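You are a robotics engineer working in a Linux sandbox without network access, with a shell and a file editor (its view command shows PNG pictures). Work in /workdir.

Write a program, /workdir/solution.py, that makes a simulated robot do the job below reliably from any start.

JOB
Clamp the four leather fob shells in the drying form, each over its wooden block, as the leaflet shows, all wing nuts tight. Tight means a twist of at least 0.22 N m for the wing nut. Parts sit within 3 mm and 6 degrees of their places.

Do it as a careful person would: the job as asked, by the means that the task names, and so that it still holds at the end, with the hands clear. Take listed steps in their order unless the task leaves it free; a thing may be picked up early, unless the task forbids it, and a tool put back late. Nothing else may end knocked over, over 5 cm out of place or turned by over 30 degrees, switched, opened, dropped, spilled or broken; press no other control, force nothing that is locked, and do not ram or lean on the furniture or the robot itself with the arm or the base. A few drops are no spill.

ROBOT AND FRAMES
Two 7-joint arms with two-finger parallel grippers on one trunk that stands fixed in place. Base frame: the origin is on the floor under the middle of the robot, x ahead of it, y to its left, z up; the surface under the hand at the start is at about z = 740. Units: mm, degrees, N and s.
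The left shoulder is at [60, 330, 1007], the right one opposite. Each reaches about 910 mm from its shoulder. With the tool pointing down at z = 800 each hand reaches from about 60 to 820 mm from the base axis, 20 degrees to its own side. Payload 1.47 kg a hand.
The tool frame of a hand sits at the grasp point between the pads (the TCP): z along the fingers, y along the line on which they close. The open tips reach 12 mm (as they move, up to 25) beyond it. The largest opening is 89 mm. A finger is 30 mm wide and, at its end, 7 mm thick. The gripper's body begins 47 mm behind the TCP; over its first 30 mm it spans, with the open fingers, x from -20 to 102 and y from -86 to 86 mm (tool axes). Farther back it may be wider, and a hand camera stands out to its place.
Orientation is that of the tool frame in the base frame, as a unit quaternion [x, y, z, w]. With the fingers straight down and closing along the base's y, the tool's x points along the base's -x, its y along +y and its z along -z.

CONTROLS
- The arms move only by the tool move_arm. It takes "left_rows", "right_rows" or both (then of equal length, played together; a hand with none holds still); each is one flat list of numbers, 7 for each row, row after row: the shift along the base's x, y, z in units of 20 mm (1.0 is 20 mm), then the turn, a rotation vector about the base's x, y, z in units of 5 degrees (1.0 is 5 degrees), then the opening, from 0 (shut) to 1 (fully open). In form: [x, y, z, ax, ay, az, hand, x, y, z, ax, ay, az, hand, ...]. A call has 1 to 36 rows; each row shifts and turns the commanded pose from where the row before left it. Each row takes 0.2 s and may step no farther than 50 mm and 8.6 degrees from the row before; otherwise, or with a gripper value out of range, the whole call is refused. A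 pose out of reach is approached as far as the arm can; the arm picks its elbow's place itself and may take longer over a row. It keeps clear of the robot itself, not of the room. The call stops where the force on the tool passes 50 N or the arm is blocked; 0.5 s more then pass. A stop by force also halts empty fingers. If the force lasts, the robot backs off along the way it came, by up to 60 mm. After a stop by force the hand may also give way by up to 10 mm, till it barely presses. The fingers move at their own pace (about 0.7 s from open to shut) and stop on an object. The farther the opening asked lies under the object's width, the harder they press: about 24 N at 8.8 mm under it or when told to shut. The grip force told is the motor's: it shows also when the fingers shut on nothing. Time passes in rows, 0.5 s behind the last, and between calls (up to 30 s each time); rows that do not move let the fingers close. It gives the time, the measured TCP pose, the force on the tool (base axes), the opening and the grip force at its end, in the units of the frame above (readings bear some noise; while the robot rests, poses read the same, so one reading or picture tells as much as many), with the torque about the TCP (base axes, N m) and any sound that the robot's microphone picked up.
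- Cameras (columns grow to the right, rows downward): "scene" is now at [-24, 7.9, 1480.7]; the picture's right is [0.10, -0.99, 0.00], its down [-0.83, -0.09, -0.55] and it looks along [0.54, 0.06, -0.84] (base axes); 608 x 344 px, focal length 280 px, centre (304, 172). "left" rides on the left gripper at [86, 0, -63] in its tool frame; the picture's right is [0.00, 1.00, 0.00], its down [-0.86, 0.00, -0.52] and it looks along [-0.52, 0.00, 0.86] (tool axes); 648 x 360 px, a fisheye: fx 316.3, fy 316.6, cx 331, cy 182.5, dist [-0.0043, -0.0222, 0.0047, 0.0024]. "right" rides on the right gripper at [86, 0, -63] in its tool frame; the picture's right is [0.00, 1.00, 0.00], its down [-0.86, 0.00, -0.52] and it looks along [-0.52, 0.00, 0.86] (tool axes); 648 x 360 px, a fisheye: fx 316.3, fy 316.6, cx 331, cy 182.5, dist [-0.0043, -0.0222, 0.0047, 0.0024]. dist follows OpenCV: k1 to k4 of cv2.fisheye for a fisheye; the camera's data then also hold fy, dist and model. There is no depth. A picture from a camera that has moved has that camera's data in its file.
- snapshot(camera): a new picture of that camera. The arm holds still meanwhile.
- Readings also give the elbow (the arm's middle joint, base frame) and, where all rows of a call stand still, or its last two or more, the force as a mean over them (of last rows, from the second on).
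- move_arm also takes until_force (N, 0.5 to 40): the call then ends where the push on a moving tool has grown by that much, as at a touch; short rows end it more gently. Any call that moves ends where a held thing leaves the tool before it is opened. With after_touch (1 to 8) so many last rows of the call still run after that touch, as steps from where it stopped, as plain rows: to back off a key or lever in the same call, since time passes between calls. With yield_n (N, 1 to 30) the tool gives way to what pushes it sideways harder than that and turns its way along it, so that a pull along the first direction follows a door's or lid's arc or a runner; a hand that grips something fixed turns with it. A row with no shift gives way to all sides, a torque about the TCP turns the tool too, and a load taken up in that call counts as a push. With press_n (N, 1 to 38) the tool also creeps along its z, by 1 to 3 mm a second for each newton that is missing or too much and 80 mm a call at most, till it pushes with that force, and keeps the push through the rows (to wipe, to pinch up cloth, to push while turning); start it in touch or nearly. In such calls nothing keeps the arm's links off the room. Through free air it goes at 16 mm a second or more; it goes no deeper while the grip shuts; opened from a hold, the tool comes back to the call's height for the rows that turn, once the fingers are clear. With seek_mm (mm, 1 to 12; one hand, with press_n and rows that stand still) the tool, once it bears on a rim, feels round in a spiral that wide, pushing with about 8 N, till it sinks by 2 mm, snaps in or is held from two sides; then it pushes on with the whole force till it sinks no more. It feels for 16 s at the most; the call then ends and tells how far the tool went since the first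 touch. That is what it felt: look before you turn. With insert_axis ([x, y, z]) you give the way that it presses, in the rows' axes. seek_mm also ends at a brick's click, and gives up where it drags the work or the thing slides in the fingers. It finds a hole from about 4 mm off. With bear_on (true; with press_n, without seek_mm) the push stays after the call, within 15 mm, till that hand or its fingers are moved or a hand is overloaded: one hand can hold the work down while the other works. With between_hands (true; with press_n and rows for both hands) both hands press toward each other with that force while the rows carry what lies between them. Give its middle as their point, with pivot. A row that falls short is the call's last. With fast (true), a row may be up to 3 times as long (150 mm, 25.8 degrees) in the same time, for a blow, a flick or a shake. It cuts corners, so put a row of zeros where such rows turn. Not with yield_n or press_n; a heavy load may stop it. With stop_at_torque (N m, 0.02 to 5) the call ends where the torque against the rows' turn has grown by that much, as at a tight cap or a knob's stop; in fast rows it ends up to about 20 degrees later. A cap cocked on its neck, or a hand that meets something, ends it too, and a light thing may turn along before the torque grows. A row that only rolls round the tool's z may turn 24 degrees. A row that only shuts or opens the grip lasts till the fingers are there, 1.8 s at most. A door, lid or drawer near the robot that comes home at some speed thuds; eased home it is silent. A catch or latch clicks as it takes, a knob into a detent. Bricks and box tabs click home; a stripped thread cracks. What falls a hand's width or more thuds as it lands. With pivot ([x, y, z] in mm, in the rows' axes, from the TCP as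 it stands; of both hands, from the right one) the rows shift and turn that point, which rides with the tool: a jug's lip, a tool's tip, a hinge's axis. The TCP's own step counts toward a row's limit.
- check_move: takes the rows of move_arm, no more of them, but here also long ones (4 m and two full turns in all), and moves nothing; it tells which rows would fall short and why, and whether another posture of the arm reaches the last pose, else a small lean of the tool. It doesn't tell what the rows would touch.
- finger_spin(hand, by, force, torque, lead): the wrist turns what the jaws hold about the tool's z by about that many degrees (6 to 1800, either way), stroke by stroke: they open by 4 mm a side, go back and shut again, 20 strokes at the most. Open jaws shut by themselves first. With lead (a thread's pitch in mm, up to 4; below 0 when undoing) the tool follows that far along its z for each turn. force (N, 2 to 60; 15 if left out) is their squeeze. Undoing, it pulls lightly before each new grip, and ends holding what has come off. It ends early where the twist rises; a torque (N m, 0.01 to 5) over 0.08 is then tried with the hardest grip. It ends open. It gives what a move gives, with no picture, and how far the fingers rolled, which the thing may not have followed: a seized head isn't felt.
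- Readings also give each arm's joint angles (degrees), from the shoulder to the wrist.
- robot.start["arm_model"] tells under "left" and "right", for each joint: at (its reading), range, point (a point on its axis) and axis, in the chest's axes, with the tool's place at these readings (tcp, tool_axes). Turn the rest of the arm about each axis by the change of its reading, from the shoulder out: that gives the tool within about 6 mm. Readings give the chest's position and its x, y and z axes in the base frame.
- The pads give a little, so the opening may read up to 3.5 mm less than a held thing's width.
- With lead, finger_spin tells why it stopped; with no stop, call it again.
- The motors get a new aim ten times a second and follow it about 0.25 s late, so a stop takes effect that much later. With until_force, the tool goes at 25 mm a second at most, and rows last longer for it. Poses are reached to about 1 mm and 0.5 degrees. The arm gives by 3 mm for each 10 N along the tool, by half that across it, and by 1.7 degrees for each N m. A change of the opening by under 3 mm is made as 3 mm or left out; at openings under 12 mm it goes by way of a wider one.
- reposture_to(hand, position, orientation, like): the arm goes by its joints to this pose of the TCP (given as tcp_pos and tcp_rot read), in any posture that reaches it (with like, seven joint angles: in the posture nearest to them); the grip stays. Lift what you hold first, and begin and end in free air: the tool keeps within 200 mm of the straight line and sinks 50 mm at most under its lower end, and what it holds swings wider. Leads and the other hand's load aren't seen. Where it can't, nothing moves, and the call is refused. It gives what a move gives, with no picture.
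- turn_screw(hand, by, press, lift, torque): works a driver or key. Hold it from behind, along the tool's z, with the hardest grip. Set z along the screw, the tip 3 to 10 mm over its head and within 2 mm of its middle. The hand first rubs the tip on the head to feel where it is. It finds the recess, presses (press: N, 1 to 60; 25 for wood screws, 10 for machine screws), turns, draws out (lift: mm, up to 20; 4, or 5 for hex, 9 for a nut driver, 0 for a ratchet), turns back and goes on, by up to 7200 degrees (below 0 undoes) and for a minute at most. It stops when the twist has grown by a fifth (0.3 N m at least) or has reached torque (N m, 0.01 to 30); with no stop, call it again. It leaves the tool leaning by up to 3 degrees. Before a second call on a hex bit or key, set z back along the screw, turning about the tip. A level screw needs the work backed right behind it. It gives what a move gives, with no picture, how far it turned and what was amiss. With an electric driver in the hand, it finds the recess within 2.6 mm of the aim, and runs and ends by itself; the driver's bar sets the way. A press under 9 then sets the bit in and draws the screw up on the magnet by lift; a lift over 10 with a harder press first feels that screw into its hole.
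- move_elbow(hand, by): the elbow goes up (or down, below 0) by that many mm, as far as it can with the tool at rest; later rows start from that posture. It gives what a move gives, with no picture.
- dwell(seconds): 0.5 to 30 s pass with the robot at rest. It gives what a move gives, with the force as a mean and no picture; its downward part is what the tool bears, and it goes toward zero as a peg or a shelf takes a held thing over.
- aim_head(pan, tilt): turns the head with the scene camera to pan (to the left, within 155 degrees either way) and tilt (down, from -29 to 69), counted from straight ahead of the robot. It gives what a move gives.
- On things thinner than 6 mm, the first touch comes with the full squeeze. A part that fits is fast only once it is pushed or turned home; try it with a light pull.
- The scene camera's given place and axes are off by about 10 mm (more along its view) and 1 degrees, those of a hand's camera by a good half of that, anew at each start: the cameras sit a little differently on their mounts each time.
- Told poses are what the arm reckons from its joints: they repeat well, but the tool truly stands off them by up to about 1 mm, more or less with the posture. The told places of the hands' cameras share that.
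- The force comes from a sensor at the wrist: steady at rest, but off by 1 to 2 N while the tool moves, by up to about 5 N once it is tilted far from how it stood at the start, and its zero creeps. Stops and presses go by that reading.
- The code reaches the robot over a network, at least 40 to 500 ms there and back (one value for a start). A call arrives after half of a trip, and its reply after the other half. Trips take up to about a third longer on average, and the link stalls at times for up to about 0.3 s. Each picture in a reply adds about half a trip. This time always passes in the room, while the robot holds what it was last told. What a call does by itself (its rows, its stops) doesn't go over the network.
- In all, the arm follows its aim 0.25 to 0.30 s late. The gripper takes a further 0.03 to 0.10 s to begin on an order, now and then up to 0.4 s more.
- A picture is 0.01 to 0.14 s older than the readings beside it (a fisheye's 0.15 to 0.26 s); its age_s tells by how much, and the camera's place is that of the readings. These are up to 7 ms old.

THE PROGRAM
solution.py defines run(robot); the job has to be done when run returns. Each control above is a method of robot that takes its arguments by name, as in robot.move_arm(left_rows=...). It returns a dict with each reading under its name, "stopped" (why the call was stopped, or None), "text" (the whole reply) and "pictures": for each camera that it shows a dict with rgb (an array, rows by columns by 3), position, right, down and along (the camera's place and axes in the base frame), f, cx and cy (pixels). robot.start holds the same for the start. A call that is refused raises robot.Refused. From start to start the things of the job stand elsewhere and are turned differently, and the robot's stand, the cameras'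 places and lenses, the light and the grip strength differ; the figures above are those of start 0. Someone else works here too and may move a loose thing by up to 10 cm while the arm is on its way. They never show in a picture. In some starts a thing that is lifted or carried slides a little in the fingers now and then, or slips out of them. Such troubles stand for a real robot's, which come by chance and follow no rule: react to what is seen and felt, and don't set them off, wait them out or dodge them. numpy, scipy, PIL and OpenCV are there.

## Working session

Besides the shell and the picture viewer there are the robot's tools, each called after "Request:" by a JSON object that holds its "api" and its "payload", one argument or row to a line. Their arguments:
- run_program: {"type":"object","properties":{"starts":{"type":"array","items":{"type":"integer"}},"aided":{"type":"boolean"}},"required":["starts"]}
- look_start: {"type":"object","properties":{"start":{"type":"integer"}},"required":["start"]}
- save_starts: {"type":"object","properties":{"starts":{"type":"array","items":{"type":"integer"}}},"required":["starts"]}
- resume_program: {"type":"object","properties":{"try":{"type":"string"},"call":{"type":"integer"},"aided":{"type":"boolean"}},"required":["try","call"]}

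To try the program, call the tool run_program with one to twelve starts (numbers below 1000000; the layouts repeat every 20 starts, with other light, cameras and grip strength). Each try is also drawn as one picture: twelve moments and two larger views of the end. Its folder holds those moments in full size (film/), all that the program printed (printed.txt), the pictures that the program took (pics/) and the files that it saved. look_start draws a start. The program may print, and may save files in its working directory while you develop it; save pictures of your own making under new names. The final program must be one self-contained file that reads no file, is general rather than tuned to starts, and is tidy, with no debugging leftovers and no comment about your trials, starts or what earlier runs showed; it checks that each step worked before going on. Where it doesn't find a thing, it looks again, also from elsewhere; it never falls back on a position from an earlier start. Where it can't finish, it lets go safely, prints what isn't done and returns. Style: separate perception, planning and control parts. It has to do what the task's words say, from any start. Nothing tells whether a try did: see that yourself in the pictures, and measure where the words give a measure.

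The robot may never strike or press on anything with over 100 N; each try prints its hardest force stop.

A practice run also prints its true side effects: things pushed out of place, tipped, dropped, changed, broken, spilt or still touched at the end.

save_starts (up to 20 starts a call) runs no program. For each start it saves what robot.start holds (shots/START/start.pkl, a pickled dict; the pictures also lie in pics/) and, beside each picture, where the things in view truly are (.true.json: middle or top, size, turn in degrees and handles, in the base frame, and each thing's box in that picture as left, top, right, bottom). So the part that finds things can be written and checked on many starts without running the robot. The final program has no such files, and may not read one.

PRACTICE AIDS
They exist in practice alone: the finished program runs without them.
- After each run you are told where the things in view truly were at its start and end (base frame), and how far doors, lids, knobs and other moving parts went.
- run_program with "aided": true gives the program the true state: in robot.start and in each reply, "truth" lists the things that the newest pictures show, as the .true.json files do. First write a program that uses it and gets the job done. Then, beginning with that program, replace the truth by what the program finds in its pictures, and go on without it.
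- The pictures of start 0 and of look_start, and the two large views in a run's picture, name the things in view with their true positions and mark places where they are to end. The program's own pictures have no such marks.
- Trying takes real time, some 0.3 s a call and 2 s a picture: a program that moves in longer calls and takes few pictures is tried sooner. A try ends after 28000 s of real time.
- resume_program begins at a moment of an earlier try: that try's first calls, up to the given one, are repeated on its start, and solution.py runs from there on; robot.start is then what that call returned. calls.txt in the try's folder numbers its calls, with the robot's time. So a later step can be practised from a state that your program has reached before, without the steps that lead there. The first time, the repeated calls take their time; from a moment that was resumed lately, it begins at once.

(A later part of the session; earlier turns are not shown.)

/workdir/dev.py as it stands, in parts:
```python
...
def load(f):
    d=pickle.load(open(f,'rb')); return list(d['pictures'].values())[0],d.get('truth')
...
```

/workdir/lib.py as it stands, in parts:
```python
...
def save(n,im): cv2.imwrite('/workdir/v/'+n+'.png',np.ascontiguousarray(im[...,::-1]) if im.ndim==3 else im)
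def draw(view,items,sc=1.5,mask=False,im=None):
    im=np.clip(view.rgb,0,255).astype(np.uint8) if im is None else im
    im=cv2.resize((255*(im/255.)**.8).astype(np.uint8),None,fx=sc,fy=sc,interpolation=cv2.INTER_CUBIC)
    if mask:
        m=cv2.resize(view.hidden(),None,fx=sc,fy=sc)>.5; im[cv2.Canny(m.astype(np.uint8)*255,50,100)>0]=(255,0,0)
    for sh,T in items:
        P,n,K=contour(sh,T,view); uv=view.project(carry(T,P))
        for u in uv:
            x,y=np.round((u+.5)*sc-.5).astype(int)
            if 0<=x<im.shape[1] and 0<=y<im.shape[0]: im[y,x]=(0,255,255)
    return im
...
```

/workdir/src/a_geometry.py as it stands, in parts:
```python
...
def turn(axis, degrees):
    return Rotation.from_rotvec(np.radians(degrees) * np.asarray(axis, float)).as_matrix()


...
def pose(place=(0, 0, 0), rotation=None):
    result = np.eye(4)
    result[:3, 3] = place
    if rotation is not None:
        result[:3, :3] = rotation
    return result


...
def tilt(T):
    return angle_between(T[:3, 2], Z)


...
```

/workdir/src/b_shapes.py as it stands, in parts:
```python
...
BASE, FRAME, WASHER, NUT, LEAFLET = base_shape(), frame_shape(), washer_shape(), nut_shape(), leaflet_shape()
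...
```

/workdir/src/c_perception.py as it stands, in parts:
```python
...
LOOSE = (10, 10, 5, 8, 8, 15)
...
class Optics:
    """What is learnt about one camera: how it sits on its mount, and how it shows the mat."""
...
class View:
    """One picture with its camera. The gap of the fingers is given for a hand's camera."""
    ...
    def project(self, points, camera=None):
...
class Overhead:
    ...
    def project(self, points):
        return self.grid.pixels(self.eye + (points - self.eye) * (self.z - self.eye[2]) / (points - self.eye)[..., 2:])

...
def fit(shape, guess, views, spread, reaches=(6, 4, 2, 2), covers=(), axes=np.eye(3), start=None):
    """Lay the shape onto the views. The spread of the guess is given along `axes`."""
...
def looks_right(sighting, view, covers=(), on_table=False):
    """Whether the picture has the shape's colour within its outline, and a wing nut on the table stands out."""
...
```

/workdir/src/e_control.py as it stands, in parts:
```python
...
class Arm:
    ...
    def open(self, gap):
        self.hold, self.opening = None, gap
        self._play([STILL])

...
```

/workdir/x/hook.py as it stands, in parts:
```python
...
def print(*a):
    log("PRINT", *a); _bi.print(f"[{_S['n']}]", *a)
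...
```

```bash
cd /workdir; ls v | head -100; ls runs/012* -d; sed -n 640,716p runs/012_start0/log.txt | cut -c1-250
```

```text
a.png
a.txt
b.png
b.txt
c.png
leaf.png
m.png
sc0.png
sc12.png
sc16.png
sc4.png
sc8.png
truth21.pk
truth22.pk
truth23.pk
truth24.pk
truth25.pk
truth26.pk
truth27.pk
truth28.pk
truth29.pk
truth30.pk
truth31.pk
truth32.pk
runs/012_start0
runs/012_start22
runs/012_start25
runs/012_start27
[330 610]    . move_arm r 2  [ 582.  -157.5  823.4] tw -76.3 ln 7.9 gap 38.0 F [-0.5, -0.4, 0.2] T [0.04, -0.08, 0.0] q7 94.2 
[331 612]    . move_arm r 5 {'until_force': 2.5} [ 581.4 -156.9  816.6] tw -76.2 ln 8.0 gap 38.0 F [-2.9, -1.1, 0.8] T [0.06, 0.0, 0.0] q7 94.3 stopped in row 5 (right hand): the force on the tool changed by as much as was asked; the commanded pose n
[332 623]    . move_arm r 2 {'press_n': 6, 'seek_mm': 3} [ 577.  -158.7  811.3] tw -75.8 ln 8.4 gap 38.0 F [-0.6, 0.1, 0.5] T [-0.03, 0.02, 0.02] q7 93.1 stopped in row 2 (right hand): it sank and bears again, or is held from two sides; the commanded
[333 623]    . snapshot right
[333 623] held [ 0.   0.1 -1.8  0.6 -0.3  2. ] q0.90 d0.65 v0.79 [ 573.5 -155.3  790.7]  TRUE brass washer [576.0, -157.0, 771.0] yaw 93.0 tilt 0
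[333 623] lower True [-4.5 -1.7  0.   0.4  0.4 -1.6]
[334 625]    . move_arm r 1  [ 577.  -158.8  811.2] tw -75.8 ln 8.4 gap 48.4 F [-0.4, -0.4, 0.4] T [0.04, -0.06, 0.0] q7 93.1 
[335 626]    . move_arm r 5  [ 577.6 -159.1  856.7] tw -75.8 ln 8.2 gap 48.4 F [-0.3, -0.3, 0.2] T [0.03, -0.06, 0.0] q7 91.2 
[336 626]    . snapshot right
[336 626] form True [-1.7 -1.4 -0.3 -1. ] [539.6 -42.9 755.1] yaw -95.6 tilt 0.0 q0.94 v0.60
[336 626] home True wing nut [  0.5   0.1  -0.3  -0.1   0.2 -61. ] m0.85  TRUE brass washer [576.0, -157.0, 771.0] yaw 93.0 tilt 0
[336 626] == screw wing nut [108.  45.] 0.1 real 1871
[337 633]    . move_arm r 25  [ 574.4 -156.6  821.3] tw 94.9 ln 0.3 gap 52.5 F [-0.3, -0.4, 0.6] T [0.07, -0.06, 0.0] q7 -57.8 
[337 633] miss [ 0.2  0.8  0.8  0.3  0.1 -0.1]
[338 635]    . move_arm r 5 {'until_force': 5} [ 575.2 -155.4  808.6] tw 94.8 ln 0.3 gap 52.5 F [-0.2, -0.3, 0.6] T [0.04, -0.04, 0.01] q7 -57.5 
[339 635]    . snapshot right
[339 635] form True [ 0.4 -0.   0.3  0.2] [540.1 -42.9 755.4] yaw -95.4 tilt 0.0 q0.97 v0.32
[339 635] nut [109.1  45.4  24.4] yaw -61.1 tilt 0.0 q0.87 [-1.5  0.  28.6]  TRUE brass washer [576.0, -157.0, 771.0] yaw 93.0 tilt 0
[340 636]    . move_arm r 1  [ 575.3 -155.5  808.7] tw 94.8 ln 0.3 gap 52.5 F [-0.3, -0.5, 0.5] T [0.07, -0.05, 0.01] q7 -57.5 
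[341 637]    . move_arm r 2  [ 575.  -156.5  807.5] tw 94.9 ln 0.3 gap 52.5 F [-0.4, -0.3, 0.6] T [0.06, -0.08, 0.01] q7 -57.6 
[342 638]    . move_arm r 1  [ 575.4 -156.6  807.6] tw 94.9 ln 0.2 gap 37.7 F [-1.0, -0.7, 0.7] T [0.03, -0.05, 0.02] q7 -57.7 
[343 642]    . move_arm r 9 {'stop_at_torque': 0.1} [ 575.4 -156.   807. ] tw -89.7 ln 0.3 gap 37.7 F [-3.4, 0.8, 0.9] T [0.06, -0.11, 0.04] q7 113.9 
[344 643]    . move_arm r 1  [ 575.8 -156.4  806.5] tw -89.5 ln 0.2 gap 51.5 F [-0.3, -0.3, 0.4] T [0.04, -0.05, 0.0] q7 113.7 
[345 646]    . move_arm r 8  [ 575.8 -156.6  806.3] tw 90.4 ln 0.4 gap 51.5 F [-0.5, -0.2, 0.7] T [0.03, -0.06, -0.01] q7 -52.9 
[346 647]    . move_arm r 2  [ 575.3 -156.9  808.2] tw 90.4 ln 0.4 gap 51.5 F [-0.2, -0.4, 0.2] T [0.06, -0.04, 0.0] q7 -53.1 
[347 648]    . move_arm r 1  [ 575.5 -156.8  808.3] tw 90.4 ln 0.4 gap 37.7 F [0.5, -0.1, 0.7] T [0.05, -0.07, 0.0] q7 -53.1 
[348 651]    . move_arm r 8 {'stop_at_torque': 0.1} [ 575.1 -156.1  807.6] tw -89.7 ln 0.5 gap 37.7 F [-3.0, 0.8, 0.3] T [0.04, -0.07, 0.04] q7 114.0 
[349 652]    . move_arm r 1  [ 575.7 -156.6  807.5] tw -89.9 ln 0.6 gap 51.5 F [-0.4, -0.2, 0.5] T [0.02, -0.07, 0.01] q7 114.1 
[350 655]    . move_arm r 9  [ 575.5 -157.1  807.2] tw 90.7 ln 0.6 gap 51.5 F [-0.4, -0.3, 0.8] T [0.03, -0.07, 0.01] q7 -53.4 
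[351 656]    . move_arm r 2  [ 575.6 -156.2  808.1] tw 90.3 ln 0.2 gap 51.5 F [-0.2, -0.3, 0.6] T [0.04, -0.04, 0.0] q7 -53.0 
[352 658]    . move_arm r 1  [ 575.3 -156.4  808.3] tw 90.3 ln 0.1 gap 37.7 F [-2.7, -1.2, 1.2] T [0.02, -0.04, 0.0] q7 -53.0 
[353 661]    . move_arm r 8 {'stop_at_torque': 0.1} [ 575.6 -156.5  807.6] tw -89.4 ln 0.4 gap 37.7 F [-4.7, -2.3, 1.5] T [0.07, -0.04, 0.04] q7 113.7 
[354 662]    . move_arm r 1  [ 575.7 -156.5  807.8] tw -89.6 ln 0.3 gap 51.5 F [-0.3, -0.3, 0.5] T [0.05, -0.06, 0.0] q7 113.9 
[355 662]    . snapshot right
[355 662] form True [-0.8  0.3  0.  -0.1] [539.3 -42.6 755.4] yaw -95.6 tilt 0.0 q0.91 v0.26
[355 662] nut [108.5  45.1  22. ] yaw 114.8 tilt 0.0 q0.93 [-1.   0.5 30. ]  TRUE brass washer [576.0, -157.0, 771.0] yaw 93.0 tilt 0
[356 665]    . move_arm r 8  [ 576.1 -156.4  806.9] tw 90.7 ln 0.2 gap 51.5 F [-0.4, -0.3, 0.6] T [0.06, -0.06, -0.01] q7 -53.4 
[357 666]    . move_arm r 2  [ 575.  -155.6  808.2] tw 90.4 ln 0.3 gap 51.5 F [-0.3, -0.3, 0.5] T [0.05, -0.05, 0.0] q7 -53.1 
[358 668]    . move_arm r 1  [ 574.8 -154.6  808.7] tw 89.9 ln 0.3 gap 38.0 F [0.2, 2.1, 0.4] T [0.07, -0.05, -0.02] q7 -52.7 
[359 671]    . move_arm r 8 {'stop_at_torque': 0.1} [ 575.7 -158.   807.6] tw -89.9 ln 0.1 gap 38.0 F [-1.0, -4.7, 1.2] T [0.02, -0.1, 0.03] q7 114.5 
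[360 672]    . move_arm r 1  [ 575.1 -155.   807.5] tw -89.8 ln 0.6 gap 51.5 F [-0.4, -0.4, 0.5] T [0.04, -0.06, 0.01] q7 114.2 
[361 674]    . move_arm r 8  [ 575.  -155.2  807.1] tw 90.2 ln 1.1 gap 51.5 F [-0.6, -0.4, 0.5] T [0.07, -0.08, 0.01] q7 -53.1 
[362 676]    . move_arm r 2  [ 574.3 -155.4  808.2] tw 90.5 ln 0.3 gap 51.5 F [-0.4, -0.3, 0.4] T [0.04, -0.06, 0.0] q7 -52.7 
[363 678]    . move_arm r 1  [ 574.7 -155.3  808.4] tw 90.5 ln 0.3 gap 37.7 F [0.6, 2.0, 0.3] T [0.05, -0.06, -0.02] q7 -52.8 
[364 681]    . move_arm r 9 {'stop_at_torque': 0.1} [ 575.5 -157.2  807.7] tw -90.2 ln 0.6 gap 37.7 F [1.3, -3.3, 0.5] T [0.04, -0.09, 0.03] q7 115.7 
[365 682]    . move_arm r 1  [ 574.5 -155.1  808. ] tw -90.1 ln 0.6 gap 51.5 F [-0.3, -0.2, 0.4] T [0.03, -0.05, 0.0] q7 115.7 
[366 684]    . move_arm r 8  [ 575.1 -155.7  807.8] tw 89.7 ln 0.8 gap 51.5 F [-0.5, 0.2, 0.1] T [0.0, -0.06, -0.01] q7 -51.5 
[367 686]    . move_arm r 2  [ 574.  -155.4  807.8] tw 88.8 ln 0.4 gap 51.5 F [-0.4, -0.3, 0.3] T [0.06, -0.07, 0.0] q7 -50.9 
[368 687]    . move_arm r 1  [ 574.6 -155.1  808.4] tw 88.9 ln 0.3 gap 38.0 F [1.7, 2.0, 0.3] T [0.08, -0.08, -0.01] q7 -51.0 
[369 691]    . move_arm r 8 {'stop_at_torque': 0.1} [ 575.5 -157.6  807.7] tw -90.3 ln 0.7 gap 38.0 F [0.4, -3.8, 3.4] T [0.01, -0.07, 0.02] q7 115.9 
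[370 692]    . move_arm r 1  [ 575.3 -157.6  807.6] tw -90.5 ln 0.7 gap 51.5 F [-0.5, -0.3, 0.2] T [0.06, -0.08, 0.0] q7 116.0 
[371 692]    . snapshot right
[371 692] form True [ 0.1 -0.1  0.  -0.1] [539.4 -42.7 755.4] yaw -95.6 tilt 0.0 q0.91 v0.26
[371 692] nut [108.5  45.1  20.1] yaw -65.1 tilt 0.0 q0.96 [-2.4  0.4 31.6]  TRUE brass washer [576.0, -157.0, 771.0] yaw 93.0 tilt 0
[372 696]    . move_arm r 9  [ 574.3 -155.8  806.5] tw 91.2 ln 0.8 gap 51.5 F [-0.5, -0.2, 0.6] T [0.04, -0.11, -0.01] q7 -52.9 
[373 697]    . move_arm r 2  [ 573.9 -155.9  808.7] tw 90.5 ln 0.5 gap 51.5 F [-0.3, -0.2, 0.5] T [0.03, -0.06, -0.01] q7 -52.4 
[374 698]    . move_arm r 1  [ 574.5 -155.4  808.8] tw 90.5 ln 0.2 gap 38.0 F [1.7, 0.3, 0.8] T [0.09, -0.13, 0.0] q7 -52.8 
[375 701]    . move_arm r 9 {'stop_at_torque': 0.1} [ 575.1 -157.3  808.4] tw -90.1 ln 0.4 gap 38.0 F [0.9, -3.5, 3.4] T [0.04, -0.12, 0.04] q7 115.3 
[376 703]    . move_arm r 1  [ 575.1 -157.3  808.3] tw -90.4 ln 0.5 gap 51.5 F [-0.7, -0.2, 0.5] T [0.02, -0.1, 0.01] q7 115.6 
[377 706]    . move_arm r 8  [ 575.  -155.8  807.6] tw 90.2 ln 0.7 gap 51.5 F [-0.4, -0.2, 0.8] T [0.02, -0.07, 0.0] q7 -52.2 
[378 707]    . move_arm r 2  [ 573.7 -155.6  808.2] tw 89.5 ln 0.3 gap 51.5 F [-0.6, -0.3, 0.3] T [0.05, -0.09, 0.01] q7 -51.7 
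[379 708]    . move_arm r 1  [ 574.4 -155.4  808.3] tw 89.5 ln 0.1 gap 38.0 F [2.2, 0.5, 0.3] T [0.05, -0.05, 0.03] q7 -51.6 
[380 711]    . move_arm r 8 {'stop_at_torque': 0.1} [ 574.9 -157.3  807.7] tw -90.0 ln 0.6 gap 38.0 F [0.8, -3.2, 0.3] T [0.05, -0.12, 0.03] q7 115.4 
[381 712]    . move_arm r 1  [ 573.8 -154.7  807.7] tw -90.0 ln 0.6 gap 51.5 F [-0.7, -0.4, 0.4] T [0.06, -0.11, 0.0] q7 115.5 
[382 714]    . move_arm r 8  [ 574.2 -155.6  807.5] tw 90.4 ln 0.8 gap 51.5 F [-0.3, -0.4, 0.7] T [0.06, -0.05, 0.01] q7 -52.2 
[383 716]    . move_arm r 2  [ 573.8 -155.5  808.3] tw 89.6 ln 0.4 gap 51.5 F [-0.8, -0.5, 0.3] T [0.07, -0.12, 0.0] q7 -51.7 
[384 718]    . move_arm r 1  [ 574.2 -155.5  808.4] tw 89.6 ln 0.4 gap 38.0 F [-0.7, -0.4, 0.2] T [0.07, -0.11, 0.0] q7 -51.7 
[385 721]    . move_arm r 8 {'stop_at_torque': 0.1} [ 574.9 -157.7  807.8] tw -90.3 ln 0.7 gap 38.0 F [1.3, -3.5, 3.0] T [0.01, -0.09, 0.03] q7 116.1 
[386 723]    . move_arm r 1  [ 574.8 -157.7  807.8] tw -90.5 ln 0.9 gap 51.5 F [-0.4, -0.4, 0.3] T [0.06, -0.07, 0.0] q7 116.3 
[387 723]    . snapshot right
[387 723] form True [ 0.  -0.   0.  -0.1] [539.4 -42.8 755.4] yaw -95.7 tilt 0.0 q0.92 v0.25
[387 723] nut [108.6  45.1  18.4] yaw 114.0 tilt 0.0 q0.95 [-2.1  0.3 33.6]  TRUE brass washer [575.0, -157.0, 771.0] yaw 93.0 tilt 0
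[388 726]    . move_arm r 8  [ 573.9 -155.6  807. ] tw 90.6 ln 0.9 gap 51.5 F [-0.5, -0.4, 0.2] T [0.05, -0.08, 0.01] q7 -52.3 
[389 727]    . move_arm r 2  [ 574.2 -156.5  808.1] tw 89.2 ln 0.2 gap 51.5 F [-0.5, -0.3, 0.6] T [0.05, -0.06, 0.01] q7 -51.3 
[390 728]    . move_arm r 1  [ 574.4 -156.2  808.1] tw 89.2 ln 0.2 gap 38.0 F [-0.6, -0.2, 0.5] T [0.03, -0.1, -0.01] q7 -51.3 
[391 731]    . move_arm r 8 {'stop_at_torque': 0.1} [ 574.6 -157.   807.4] tw -89.9 ln 0.2 gap 38.0 F [-0.8, -3.4, 0.4] T [-0.01, 0.0, 0.01] q7 115.1 
[392 732]    . move_arm r 1  [ 574.6 -156.1  807.6] tw -89.5 ln 0.2 gap 52.0 F [-0.5, -0.3, 0.4] T [0.05, -0.09, 0.0] q7 114.8 
```

View /workdir/runs/012_start0/film.png

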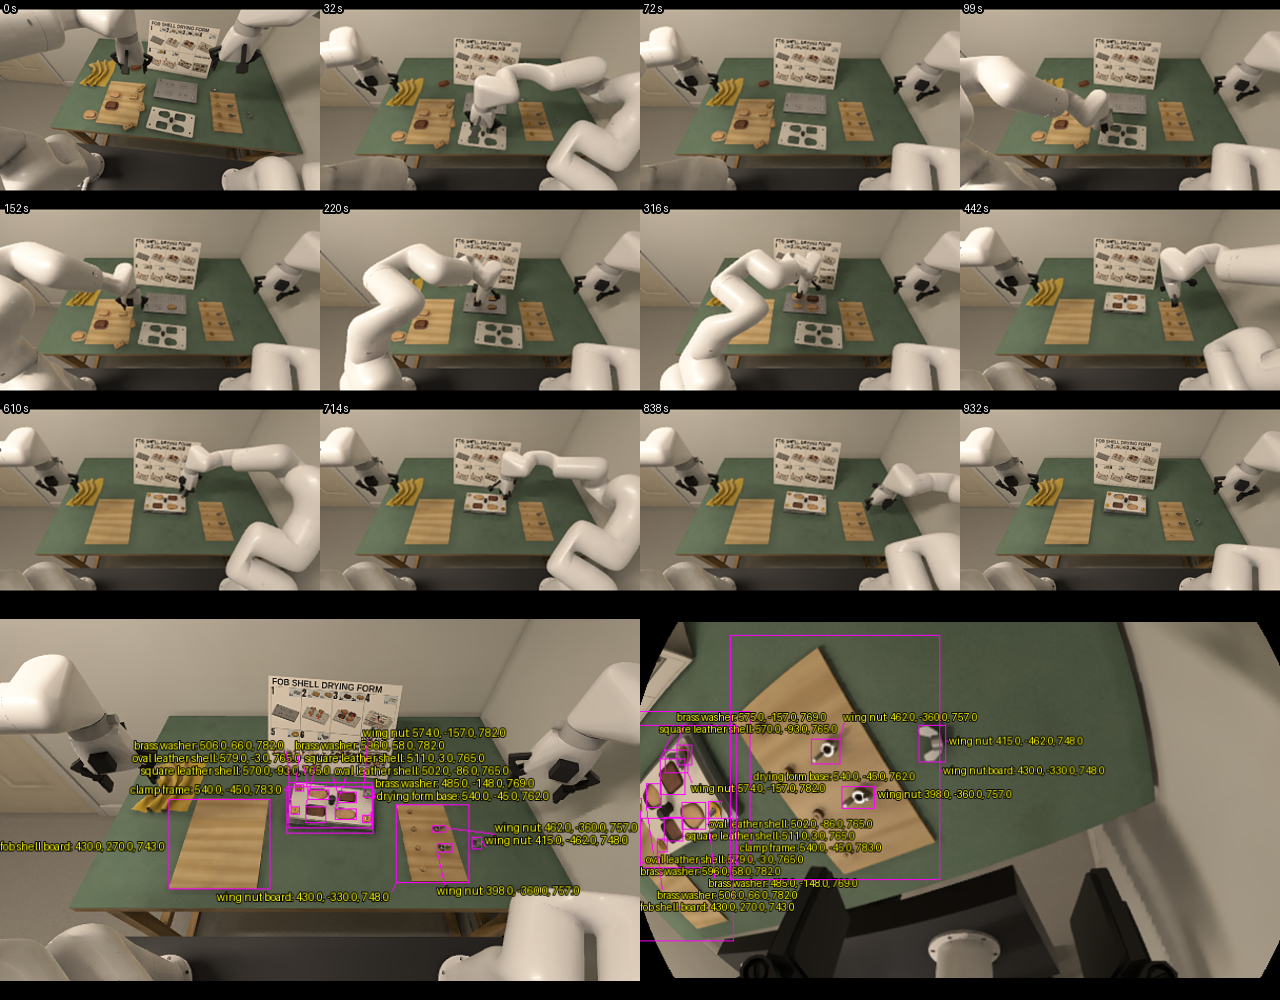

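View /workdir/v/leaf.png

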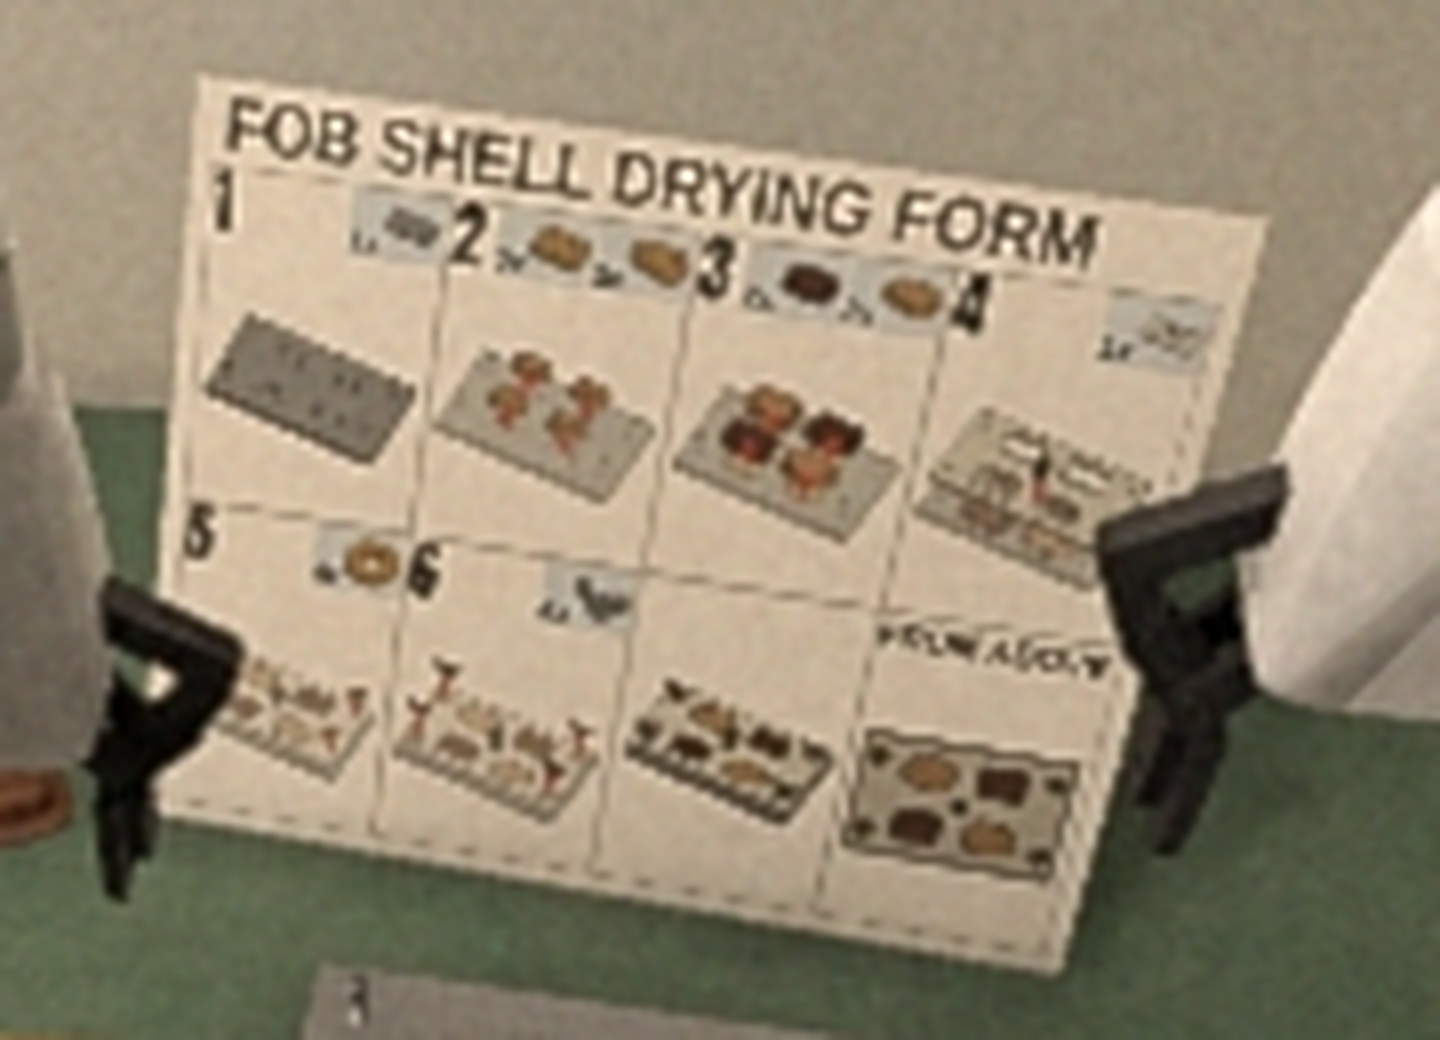

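```bash
cd /workdir; cat mont.py; ls runs/012_start0/pics | head -5; cat runs/012_start0/pics/422_right.json | head -50; cat t24.py | head -30
```

```text
import sys
from PIL import Image
out=sys.argv[1]; cols=int(sys.argv[2]); sc=float(sys.argv[3]); fs=sys.argv[4:]
ims=[Image.open(f).convert('RGB') for f in fs]
w=int(max(i.width for i in ims)*sc); h=int(max(i.height for i in ims)*sc)
W=Image.new('RGB',(w*cols,h*((len(ims)+cols-1)//cols)))
for k,i in enumerate(ims): W.paste(i.resize((int(i.width*sc),int(i.height*sc)),Image.LANCZOS),((k%cols)*w,(k//cols)*h))
W.save(out)
000_left.json
000_left.png
000_right.json
000_right.png
000_scene.json
from t22 import *
# offline: calibration, base, leaflet and spot on the survey pictures
for s in map(int,sys.argv[1:]):
    w0=world_of(s); truth=w0.loose; fr=[p for p in truth if p.shape is FRAME][0]
    for side in ('left','right'):
        o=Optics(); V=[View(loadp(f'runs/009_start{s+20}/{side}_{n}.pkl'),o,88.8) for n in ('cal0','cal1','cal2','cal3','base','s0','s1','s2')]
        t0=time.time(); F=[find_large(FRAME,v,(*fr.pose[:2,3]+20,740),130,spread=(20,20,5,1,1,6)) for v in V[:4]]
        g=level_pose(*F[-1].pose[:2,3],740,azimuth(F[-1].pose[:3,0])); r=calibrate(V[:4],[f.pose for f in F],g,3.); z=r.pose[2,3]
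        r=calibrate(V[:4],[r.pose]*4,shifted(r.pose,Z*(740-z)),.02); t1=time.time()
        g=level_pose(*w0.leaflet[:2,3],740,azimuth(w0.leaflet[:3,0])); l=Sighting(LEAFLET,refit_leaflet(g,V[4],[(BASE,w0.base)])); t2=time.time()
        print(s,side,'z %.1f q %.2f'%(z,r.quality),difference(o.correction,np.eye(4)),'%.1fs'%(t1-t0),'leaf',l and difference(l.pose,g).round(1)[[0,1,5]],'%.1fs'%(t2-t1))
        found=[]
        for v in V[5:]:
            c=v.on_level(v.centre,743); found+=spot(SMALL_PARTS,v,c,240,[(BASE,w0.base),(FRAME,fr.pose),(LEAFLET,l.pose if l else w0.leaflet)],False)
        out=[]
        for f in distinct(found):
            t=min(truth,key=lambda p:norm((p.centre-f.centre)[:2])); e=f.centre-t.centre
            (t.shape is f.shape and norm(e)<25 and f.merit>.7) or out.append('%s%s %.2f e%.0f'%('' if t.shape is f.shape and norm(e)<25 else '??%s'%f.centre.round(),f.shape.name[:2]+f.shape.name[-3:],f.merit,norm(e)))
        print('     ',len(distinct(found)),', '.join(out),'%.1fs'%(time.time()-t2))cat: runs/012_start0/pics/422_right.json: No such file or directory
```

```bash
cd /workdir; ls runs/012_start0/pics | wc -l; ls runs/012_start0/pics | tail -30; for s in 0 22 25 27; do echo == $s; grep -n "identify wing" runs/012_start$s/log.txt | cut -c1-220 | head -5; done; cat runs/012_start0/calls.txt | sed -n 418,426p | cut -c1-200
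```

```text
296
501_right.json
501_right.png
503_right.json
503_right.png
505_right.json
505_right.png
508_right.json
508_right.png
510_right.json
510_right.png
512_right.json
512_right.png
514_right.json
514_right.png
516_right.json
516_right.png
518_right.json
518_right.png
520_right.json
520_right.png
522_right.json
522_right.png
524_right.json
524_right.png
526_right.json
526_right.png
528_right.json
528_right.png
530_right.json
530_right.png
== 0
599:[306 562] identify wing nut c[ 578.2 -280.8  746. ] yaw -31.9 tilt 91.3 q0.88 d0.80 v1.00 -> wing nut c[ 578.  -281.   749.5] yaw -31.3 tilt 78.0 q0.68 d0.70 v1.00  TRUE brass washer [580.0, -155.0, 771.0] yaw 94.0 t
620:[320 593] identify wing nut c[ 690.3 -302.6  751.4] yaw -7.2 tilt 0.0 q1.00 d1.00 v1.00 -> wing nut c[ 690.  -309.4  750.8] yaw -178.7 tilt 8.8 q0.61 d0.88 v1.00  TRUE brass washer [580.0, -155.0, 771.0] yaw 94.0 til
754:[422 818] identify wing nut c[ 461.6 -358.1  751.8] yaw 94.8 tilt 7.8 q0.94 d0.98 v1.00 -> None  TRUE wing nut [398.0, -360.0, 757.0] yaw 82.0 tilt 0
767:[428 828] identify wing nut c[ 461.3 -357.6  752. ] yaw 94.7 tilt 9.8 q0.94 d0.96 v1.00 -> None  TRUE wing nut [398.0, -360.0, 757.0] yaw 82.0 tilt 0
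779:[434 839] identify wing nut c[ 461.2 -357.9  752.3] yaw 94.3 tilt 10.7 q0.92 d0.96 v1.00 -> None  TRUE wing nut [398.0, -360.0, 757.0] yaw 82.0 tilt 0
== 22
552:[287 521] identify wing nut c[ 410.8 -257.1  753.5] yaw 95.1 tilt 6.6 q0.93 d0.96 v1.00 -> None  TRUE wing nut [348.0, -260.0, 757.0] yaw 82.0 tilt 0
563:[293 535] identify wing nut c[ 412.  -259.1  752.7] yaw 94.4 tilt 9.8 q0.97 d0.97 v1.00 -> None  TRUE wing nut [348.0, -260.0, 757.0] yaw 82.0 tilt 0
574:[299 548] identify wing nut c[ 412.1 -259.7  754.1] yaw 94.9 tilt 11.5 q0.92 d0.98 v1.00 -> None  TRUE wing nut [348.0, -260.0, 757.0] yaw 82.0 tilt 0
586:[305 562] identify wing nut c[ 412.1 -258.8  751.8] yaw 94.6 tilt 9.8 q0.97 d0.96 v1.00 -> None  TRUE wing nut [348.0, -260.0, 757.0] yaw 82.0 tilt 0
599:[311 577] identify wing nut c[ 412.2 -259.3  753.6] yaw 94.6 tilt 11.0 q0.93 d0.98 v1.00 -> None  TRUE wing nut [348.0, -260.0, 757.0] yaw 82.0 tilt 0
== 25
593:[306 541] identify wing nut c[ 670.1 -210.4  746.8] yaw -137.6 tilt 86.2 q0.90 d0.80 v1.00 -> None  TRUE brass washer [683.0, -129.0, 771.0] yaw 108.0 tilt 0
605:[312 552] identify wing nut c[ 669.3 -209.5  747.5] yaw -139.1 tilt 113.4 q0.86 d0.80 v1.00 -> None  TRUE brass washer [683.0, -129.0, 771.0] yaw 108.0 tilt 0
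618:[318 562] identify wing nut c[ 668.8 -209.   746.3] yaw -139.0 tilt 94.6 q0.92 d0.80 v1.00 -> None  TRUE brass washer [683.0, -129.0, 771.0] yaw 108.0 tilt 0
630:[324 574] identify wing nut c[ 668.6 -209.1  747.2] yaw -138.8 tilt 99.6 q0.88 d0.80 v1.00 -> None  TRUE brass washer [683.0, -129.0, 771.0] yaw 108.0 tilt 0
643:[330 583] identify wing nut c[ 668.7 -209.4  746.7] yaw -138.4 tilt 94.5 q0.92 d0.80 v1.00 -> None  TRUE brass washer [683.0, -129.0, 771.0] yaw 108.0 tilt 0
== 27
722:[376 680] identify wing nut c[ 511.9 -260.8  751.6] yaw 94.3 tilt 7.5 q0.97 d0.96 v1.00 -> None  TRUE wing nut [448.0, -260.0, 757.0] yaw 82.0 tilt 0
734:[382 690] identify wing nut c[ 511.3 -260.2  751.4] yaw 93.9 tilt 10.1 q0.97 d0.96 v1.00 -> None  TRUE wing nut [448.0, -260.0, 757.0] yaw 82.0 tilt 0
747:[388 701] identify wing nut c[ 511.1 -260.5  752.4] yaw 94.3 tilt 10.9 q0.94 d0.97 v1.00 -> None  TRUE wing nut [448.0, -260.0, 757.0] yaw 82.0 tilt 0
760:[394 712] identify wing nut c[ 511.4 -260.6  752.6] yaw 94.4 tilt 10.1 q0.97 d0.96 v1.00 -> None  TRUE wing nut [448.0, -260.0, 757.0] yaw 82.0 tilt 0
772:[400 722] identify wing nut c[ 511.2 -260.3  751.8] yaw 94.0 tilt 10.4 q0.97 d0.96 v1.00 -> None  TRUE wing nut [448.0, -260.0, 757.0] yaw 82.0 tilt 0
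418 812.2 s move_arm
419 815.9 s move_arm
420 816.2 s snapshot
421 817.7 s move_arm
422 817.9 s snapshot
423 821.8 s move_arm
424 822.0 s snapshot
425 826.5 s move_arm
426 826.8 s snapshot
```

```bash
cd /workdir; ls runs/012_start0/pics | grep -E "^4[12]" | tr '\n' ' '; cat runs/012_start0/pics/$(ls runs/012_start0/pics | grep -E "^42.*json" | head -1) | tr -d ' \n' | cut -c1-900
```

```text
418_right.json 418_right.png cat: runs/012_start0/pics/: Is a directory
```

```bash
cd /workdir; ls runs/012_start0/pics | grep png | tr '\n' ' '; echo; ls runs/012_start0/ | grep look | sed 's/look//;s/.pk//' | sort -n | tr '\n' ' '; cat runs/012_start0/pics/418_right.json | tr -d ' \n' | cut -c1-900
```

```text
000_left.png 000_right.png 000_scene.png 005_scene.png 008_right.png 011_right.png 014_right.png 017_right.png 025_right.png 028_right.png 031_right.png 034_right.png 039_left.png 042_left.png 045_left.png 047_left.png 055_left.png 057_left.png 060_left.png 062_left.png 065_left.png 067_left.png 074_left.png 078_left.png 081_left.png 084_left.png 086_left.png 093_left.png 097_left.png 100_left.png 103_left.png 105_left.png 112_left.png 115_left.png 118_left.png 121_left.png 123_left.png 130_left.png 133_left.png 136_left.png 138_left.png 141_left.png 143_left.png 150_left.png 154_left.png 157_left.png 159_left.png 162_left.png 168_left.png 173_left.png 176_left.png 178_left.png 180_left.png 188_left.png 192_left.png 195_left.png 197_left.png 199_left.png 206_left.png 210_left.png 213_left.png 216_left.png 218_left.png 220_left.png 223_right.png 226_right.png 228_right.png 234_right.png 239_right.png 242_right.png 244_right.png 246_right.png 248_right.png 255_right.png 260_right.png 263_right.png 265_right.png 267_right.png 270_right.png 272_right.png 274_right.png 280_right.png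 284_right.png 288_right.png 290_right.png 292_right.png 294_right.png 296_right.png 298_right.png 300_right.png 302_right.png 305_right.png 311_right.png 315_right.png 318_right.png 320_right.png 322_right.png 325_right.png 327_right.png 329_right.png 335_right.png 340_right.png 343_right.png 345_right.png 347_right.png 349_right.png 362_right.png 364_right.png 370_right.png 372_right.png 378_right.png 381_right.png 384_right.png 401_right.png 418_right.png 435_right.png 453_right.png 466_right.png 470_right.png 472_right.png 474_right.png 476_right.png 478_right.png 480_right.png 483_right.png 485_right.png 487_right.png 489_right.png 491_right.png 493_right.png 495_right.png 497_right.png 499_right.png 501_right.png 503_right.png 505_right.png 508_right.png 510_right.png 512_right.png 514_right.png 516_right.png 518_right.png 520_right.png 522_right.png 524_right.png 526_right.png 528_right.png 530_right.png 
6 8 10 12 18 20 22 24 27 29 31 33 39 41 43 45 47 49 55 58 61 63 65 71 74 77 79 81 87 90 93 95 97 103 106 109 111 113 115 121 125 128 130 132 138 142 145 147 149 156 159 162 164 166 172 176 179 181 183 185 188 190 192 198 202 205 207 209 211 217 222 225 227 229 231 233 235 241 245 248 250 252 254 256 258 260 262 264 270 274 277 279 281 283 285 287 293 297 300 302 304 306 318 320 326 328 333 336 339 355 371 387 404 416 420 422 424 426 428 430 432 434 436 438 440 442 444 446 448 450 452 454 456 458 460 462 464 466 468 470 472 474 476 478 {"position":[600.5,-238.4,871.1],"right":[-0.951,-0.3089,-0.0062],"down":[-0.2691,0.8181,0.5082],"along":[-0.1519,0.485,-0.8613],"f":316.3,"cx":331.0,"cy":182.5,"fy":316.6,"dist":[-0.0043,-0.0222,0.0047,0.0024],"model":"fisheye","age_s":0.248}
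```

```bash
cd /workdir; cat >> lib.py <<'EOF'
_optics={}
def run_view(run,n):
    """View for snapshot call n of a run folder, with the optics' mat colour learnt from the earlier pictures."""
    d=f'/workdir/runs/{run}'
    looks=sorted(int(os.path.basename(f)[4:-3]) for f in glob.glob(d+'/look*.pk'))
    pics=sorted(f for f in glob.glob(d+'/pics/*.png') if 'scene' not in f and '/000_' not in f)
    def pic(f):
        p=json.load(open(f[:-4]+'.json')); p['rgb']=cv2.imread(f)[...,::-1].copy(); return p
    f=pics[looks.index(n)]; side=f.split('_')[-1][:-4]
    if (run,side) not in _optics:
        o=_optics[run,side]=Optics()
        for g in [g for g in pics if side in os.path.basename(g)][:14]: View(pic(g),o)
    o=copy.copy(_optics[run,side]); o.mat_samples=list(o.mat_samples)
    m=pickle.load(open(f'{d}/look{n}.pk','rb')); o.correction=m['correction']
    v=View(pic(f),o,m['gap']); v.meta=m; v.raw=pic(f)['rgb']; return v
def crop(view,items,centre,half=55,sc=4):
    u=view.project(np.array(centre,float)); im=draw(view,items,sc,im=getattr(view,'raw',None))
    im=cv2.copyMakeBorder(im,half*sc,half*sc,half*sc,half*sc,cv2.BORDER_CONSTANT)
    x,y=np.clip(np.round(u*sc).astype(int),0,np.array(view.size)*sc); return im[y:y+2*half*sc,x:x+2*half*sc]
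def grid(ims,cols):
    ims=list(ims)+[np.zeros_like(ims[0])]*(-len(ims)%cols)
    return np.vstack([np.hstack(ims[i:i+cols]) for i in range(0,len(ims),cols)])
EOF
cat > t30.py <<'EOF'
from lib import *
ims=[]
for run,ns,c,yaw,tl in (('012_start0',(420,422),(462,-360,757),94,0),('012_start25',(304,306),(669,-209,748),-138,90),('012_start0',(304,306),(578,-281,748),-31,90)):
    V=[run_view(run,n) for n in ns]
    R=turn(Z,yaw)@turn(X,tl); T=pose(np.array(c)-R@NUT.middle,R)
    s=fit(NUT,T,V,LOOSE,(10,6,4,2,2)); print(s.centre,tilt(s.pose),s.quality,s.detail,[looks_right(s,v) for v in V],[fit(NUT,s.pose,[v],LOOSE,(2,2)).quality for v in V])
    for v in V: ims+=[crop(v,[],c,48,4),crop(v,[(NUT,s.pose)],c,48,4)]
save('a',grid(ims,4))
EOF
python3 t30.py
```

```text
[ 461.34 -359.47  757.26] 0.4397113617922536 0.8546308327464212 0.9381607036847047 [np.False_, np.False_] [np.float64(0.8525073392396603), np.float64(0.8900012088092706)]
[ 669.74 -209.89  747.67] 103.99171277537612 0.3437965907565423 0.22049708918327798 [True, True] [np.float64(0.4841459353151368), np.float64(0.35508007493351856)]
[ 578.88 -280.12  748.01] 96.42095140104111 0.5147898598144264 0.08322863393979489 [True, True] [np.float64(0.527229739800312), np.float64(0.5379852572451522)]
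```

View /workdir/v/a.png

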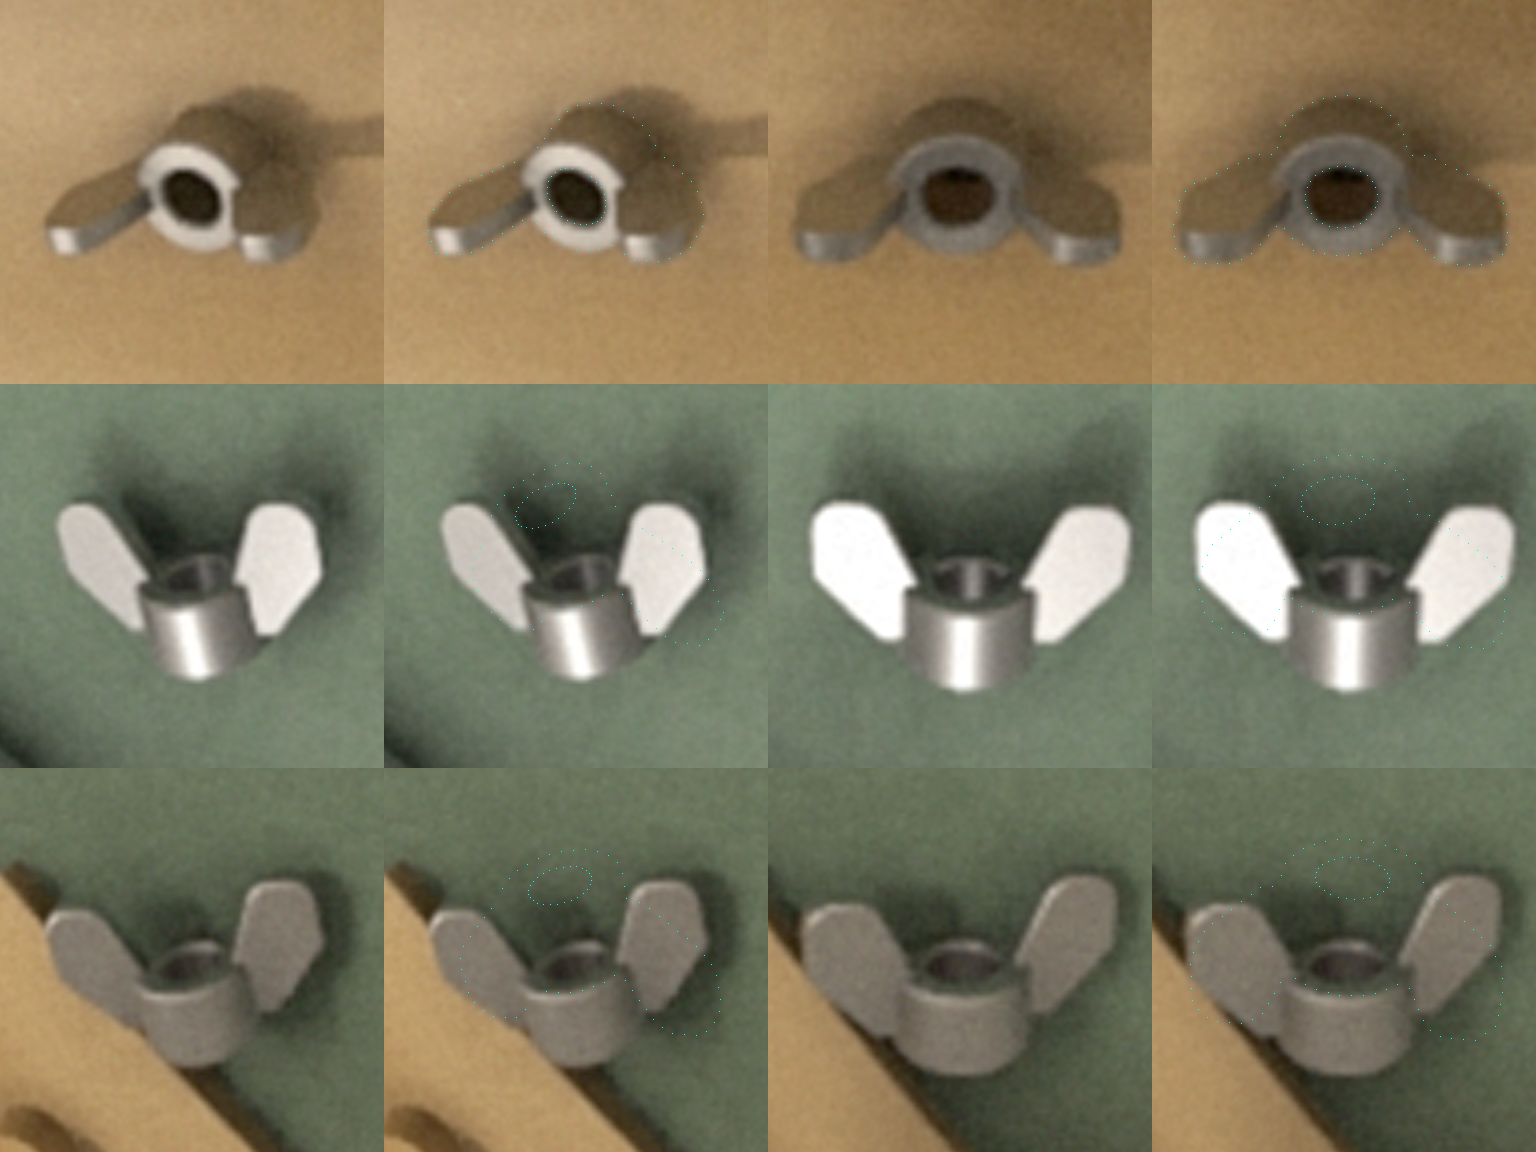

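```bash
cd /workdir; cat > t30.py <<'EOF'
from lib import *
ims=[]
for run,ns,c,yaw,tl in (('012_start0',(318,320),(690,-309,751),-178,0),('012_start25',(304,306),(669,-209,748),-138,-90),('012_start0',(304,306),(578,-281,748),-31,-90)):
    V=[run_view(run,n) for n in ns]
    R=turn(Z,yaw)@turn(X,tl); T=pose(np.array(c)-R@NUT.middle,R)
    s=fit(NUT,T,V,LOOSE,(10,6,4,2,2)); print(s.centre,tilt(s.pose),s.quality,s.detail,[looks_right(s,v) for v in V],[fit(NUT,s.pose,[v],LOOSE,(2,2)).quality for v in V])
    for v in V: ims+=[crop(v,[],c,48,4),crop(v,[(NUT,s.pose)],c,48,4)]
save('a',grid(ims,4))
EOF
sed -i 's/if 0<=x<im.shape\[1\] and 0<=y<im.shape\[0\]: im\[y,x\]=(0,255,255)/if 0<=x<im.shape[1] and 0<=y<im.shape[0]: im[y:y+1+(sc>2),x:x+1+(sc>2)]=(0,255,255)/' lib.py
python3 t30.py
```

```text
[ 690.07 -309.39  750.73] 8.514356260127522 0.6062355891226392 0.8788741246735601 [True, True] [np.float64(0.7091093422450048), np.float64(0.6911175922042168)]
[ 668.61 -209.5   749.56] 77.03278598923796 0.5504355959507705 0.5694192792747473 [True, True] [np.float64(0.6784229924928623), np.float64(0.7836537169029156)]
[ 577.82 -281.11  749.25] 78.59265555579239 0.664364174968652 0.7197192998351595 [True, True] [np.float64(0.7728735856807724), np.float64(0.8187618747445867)]
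```

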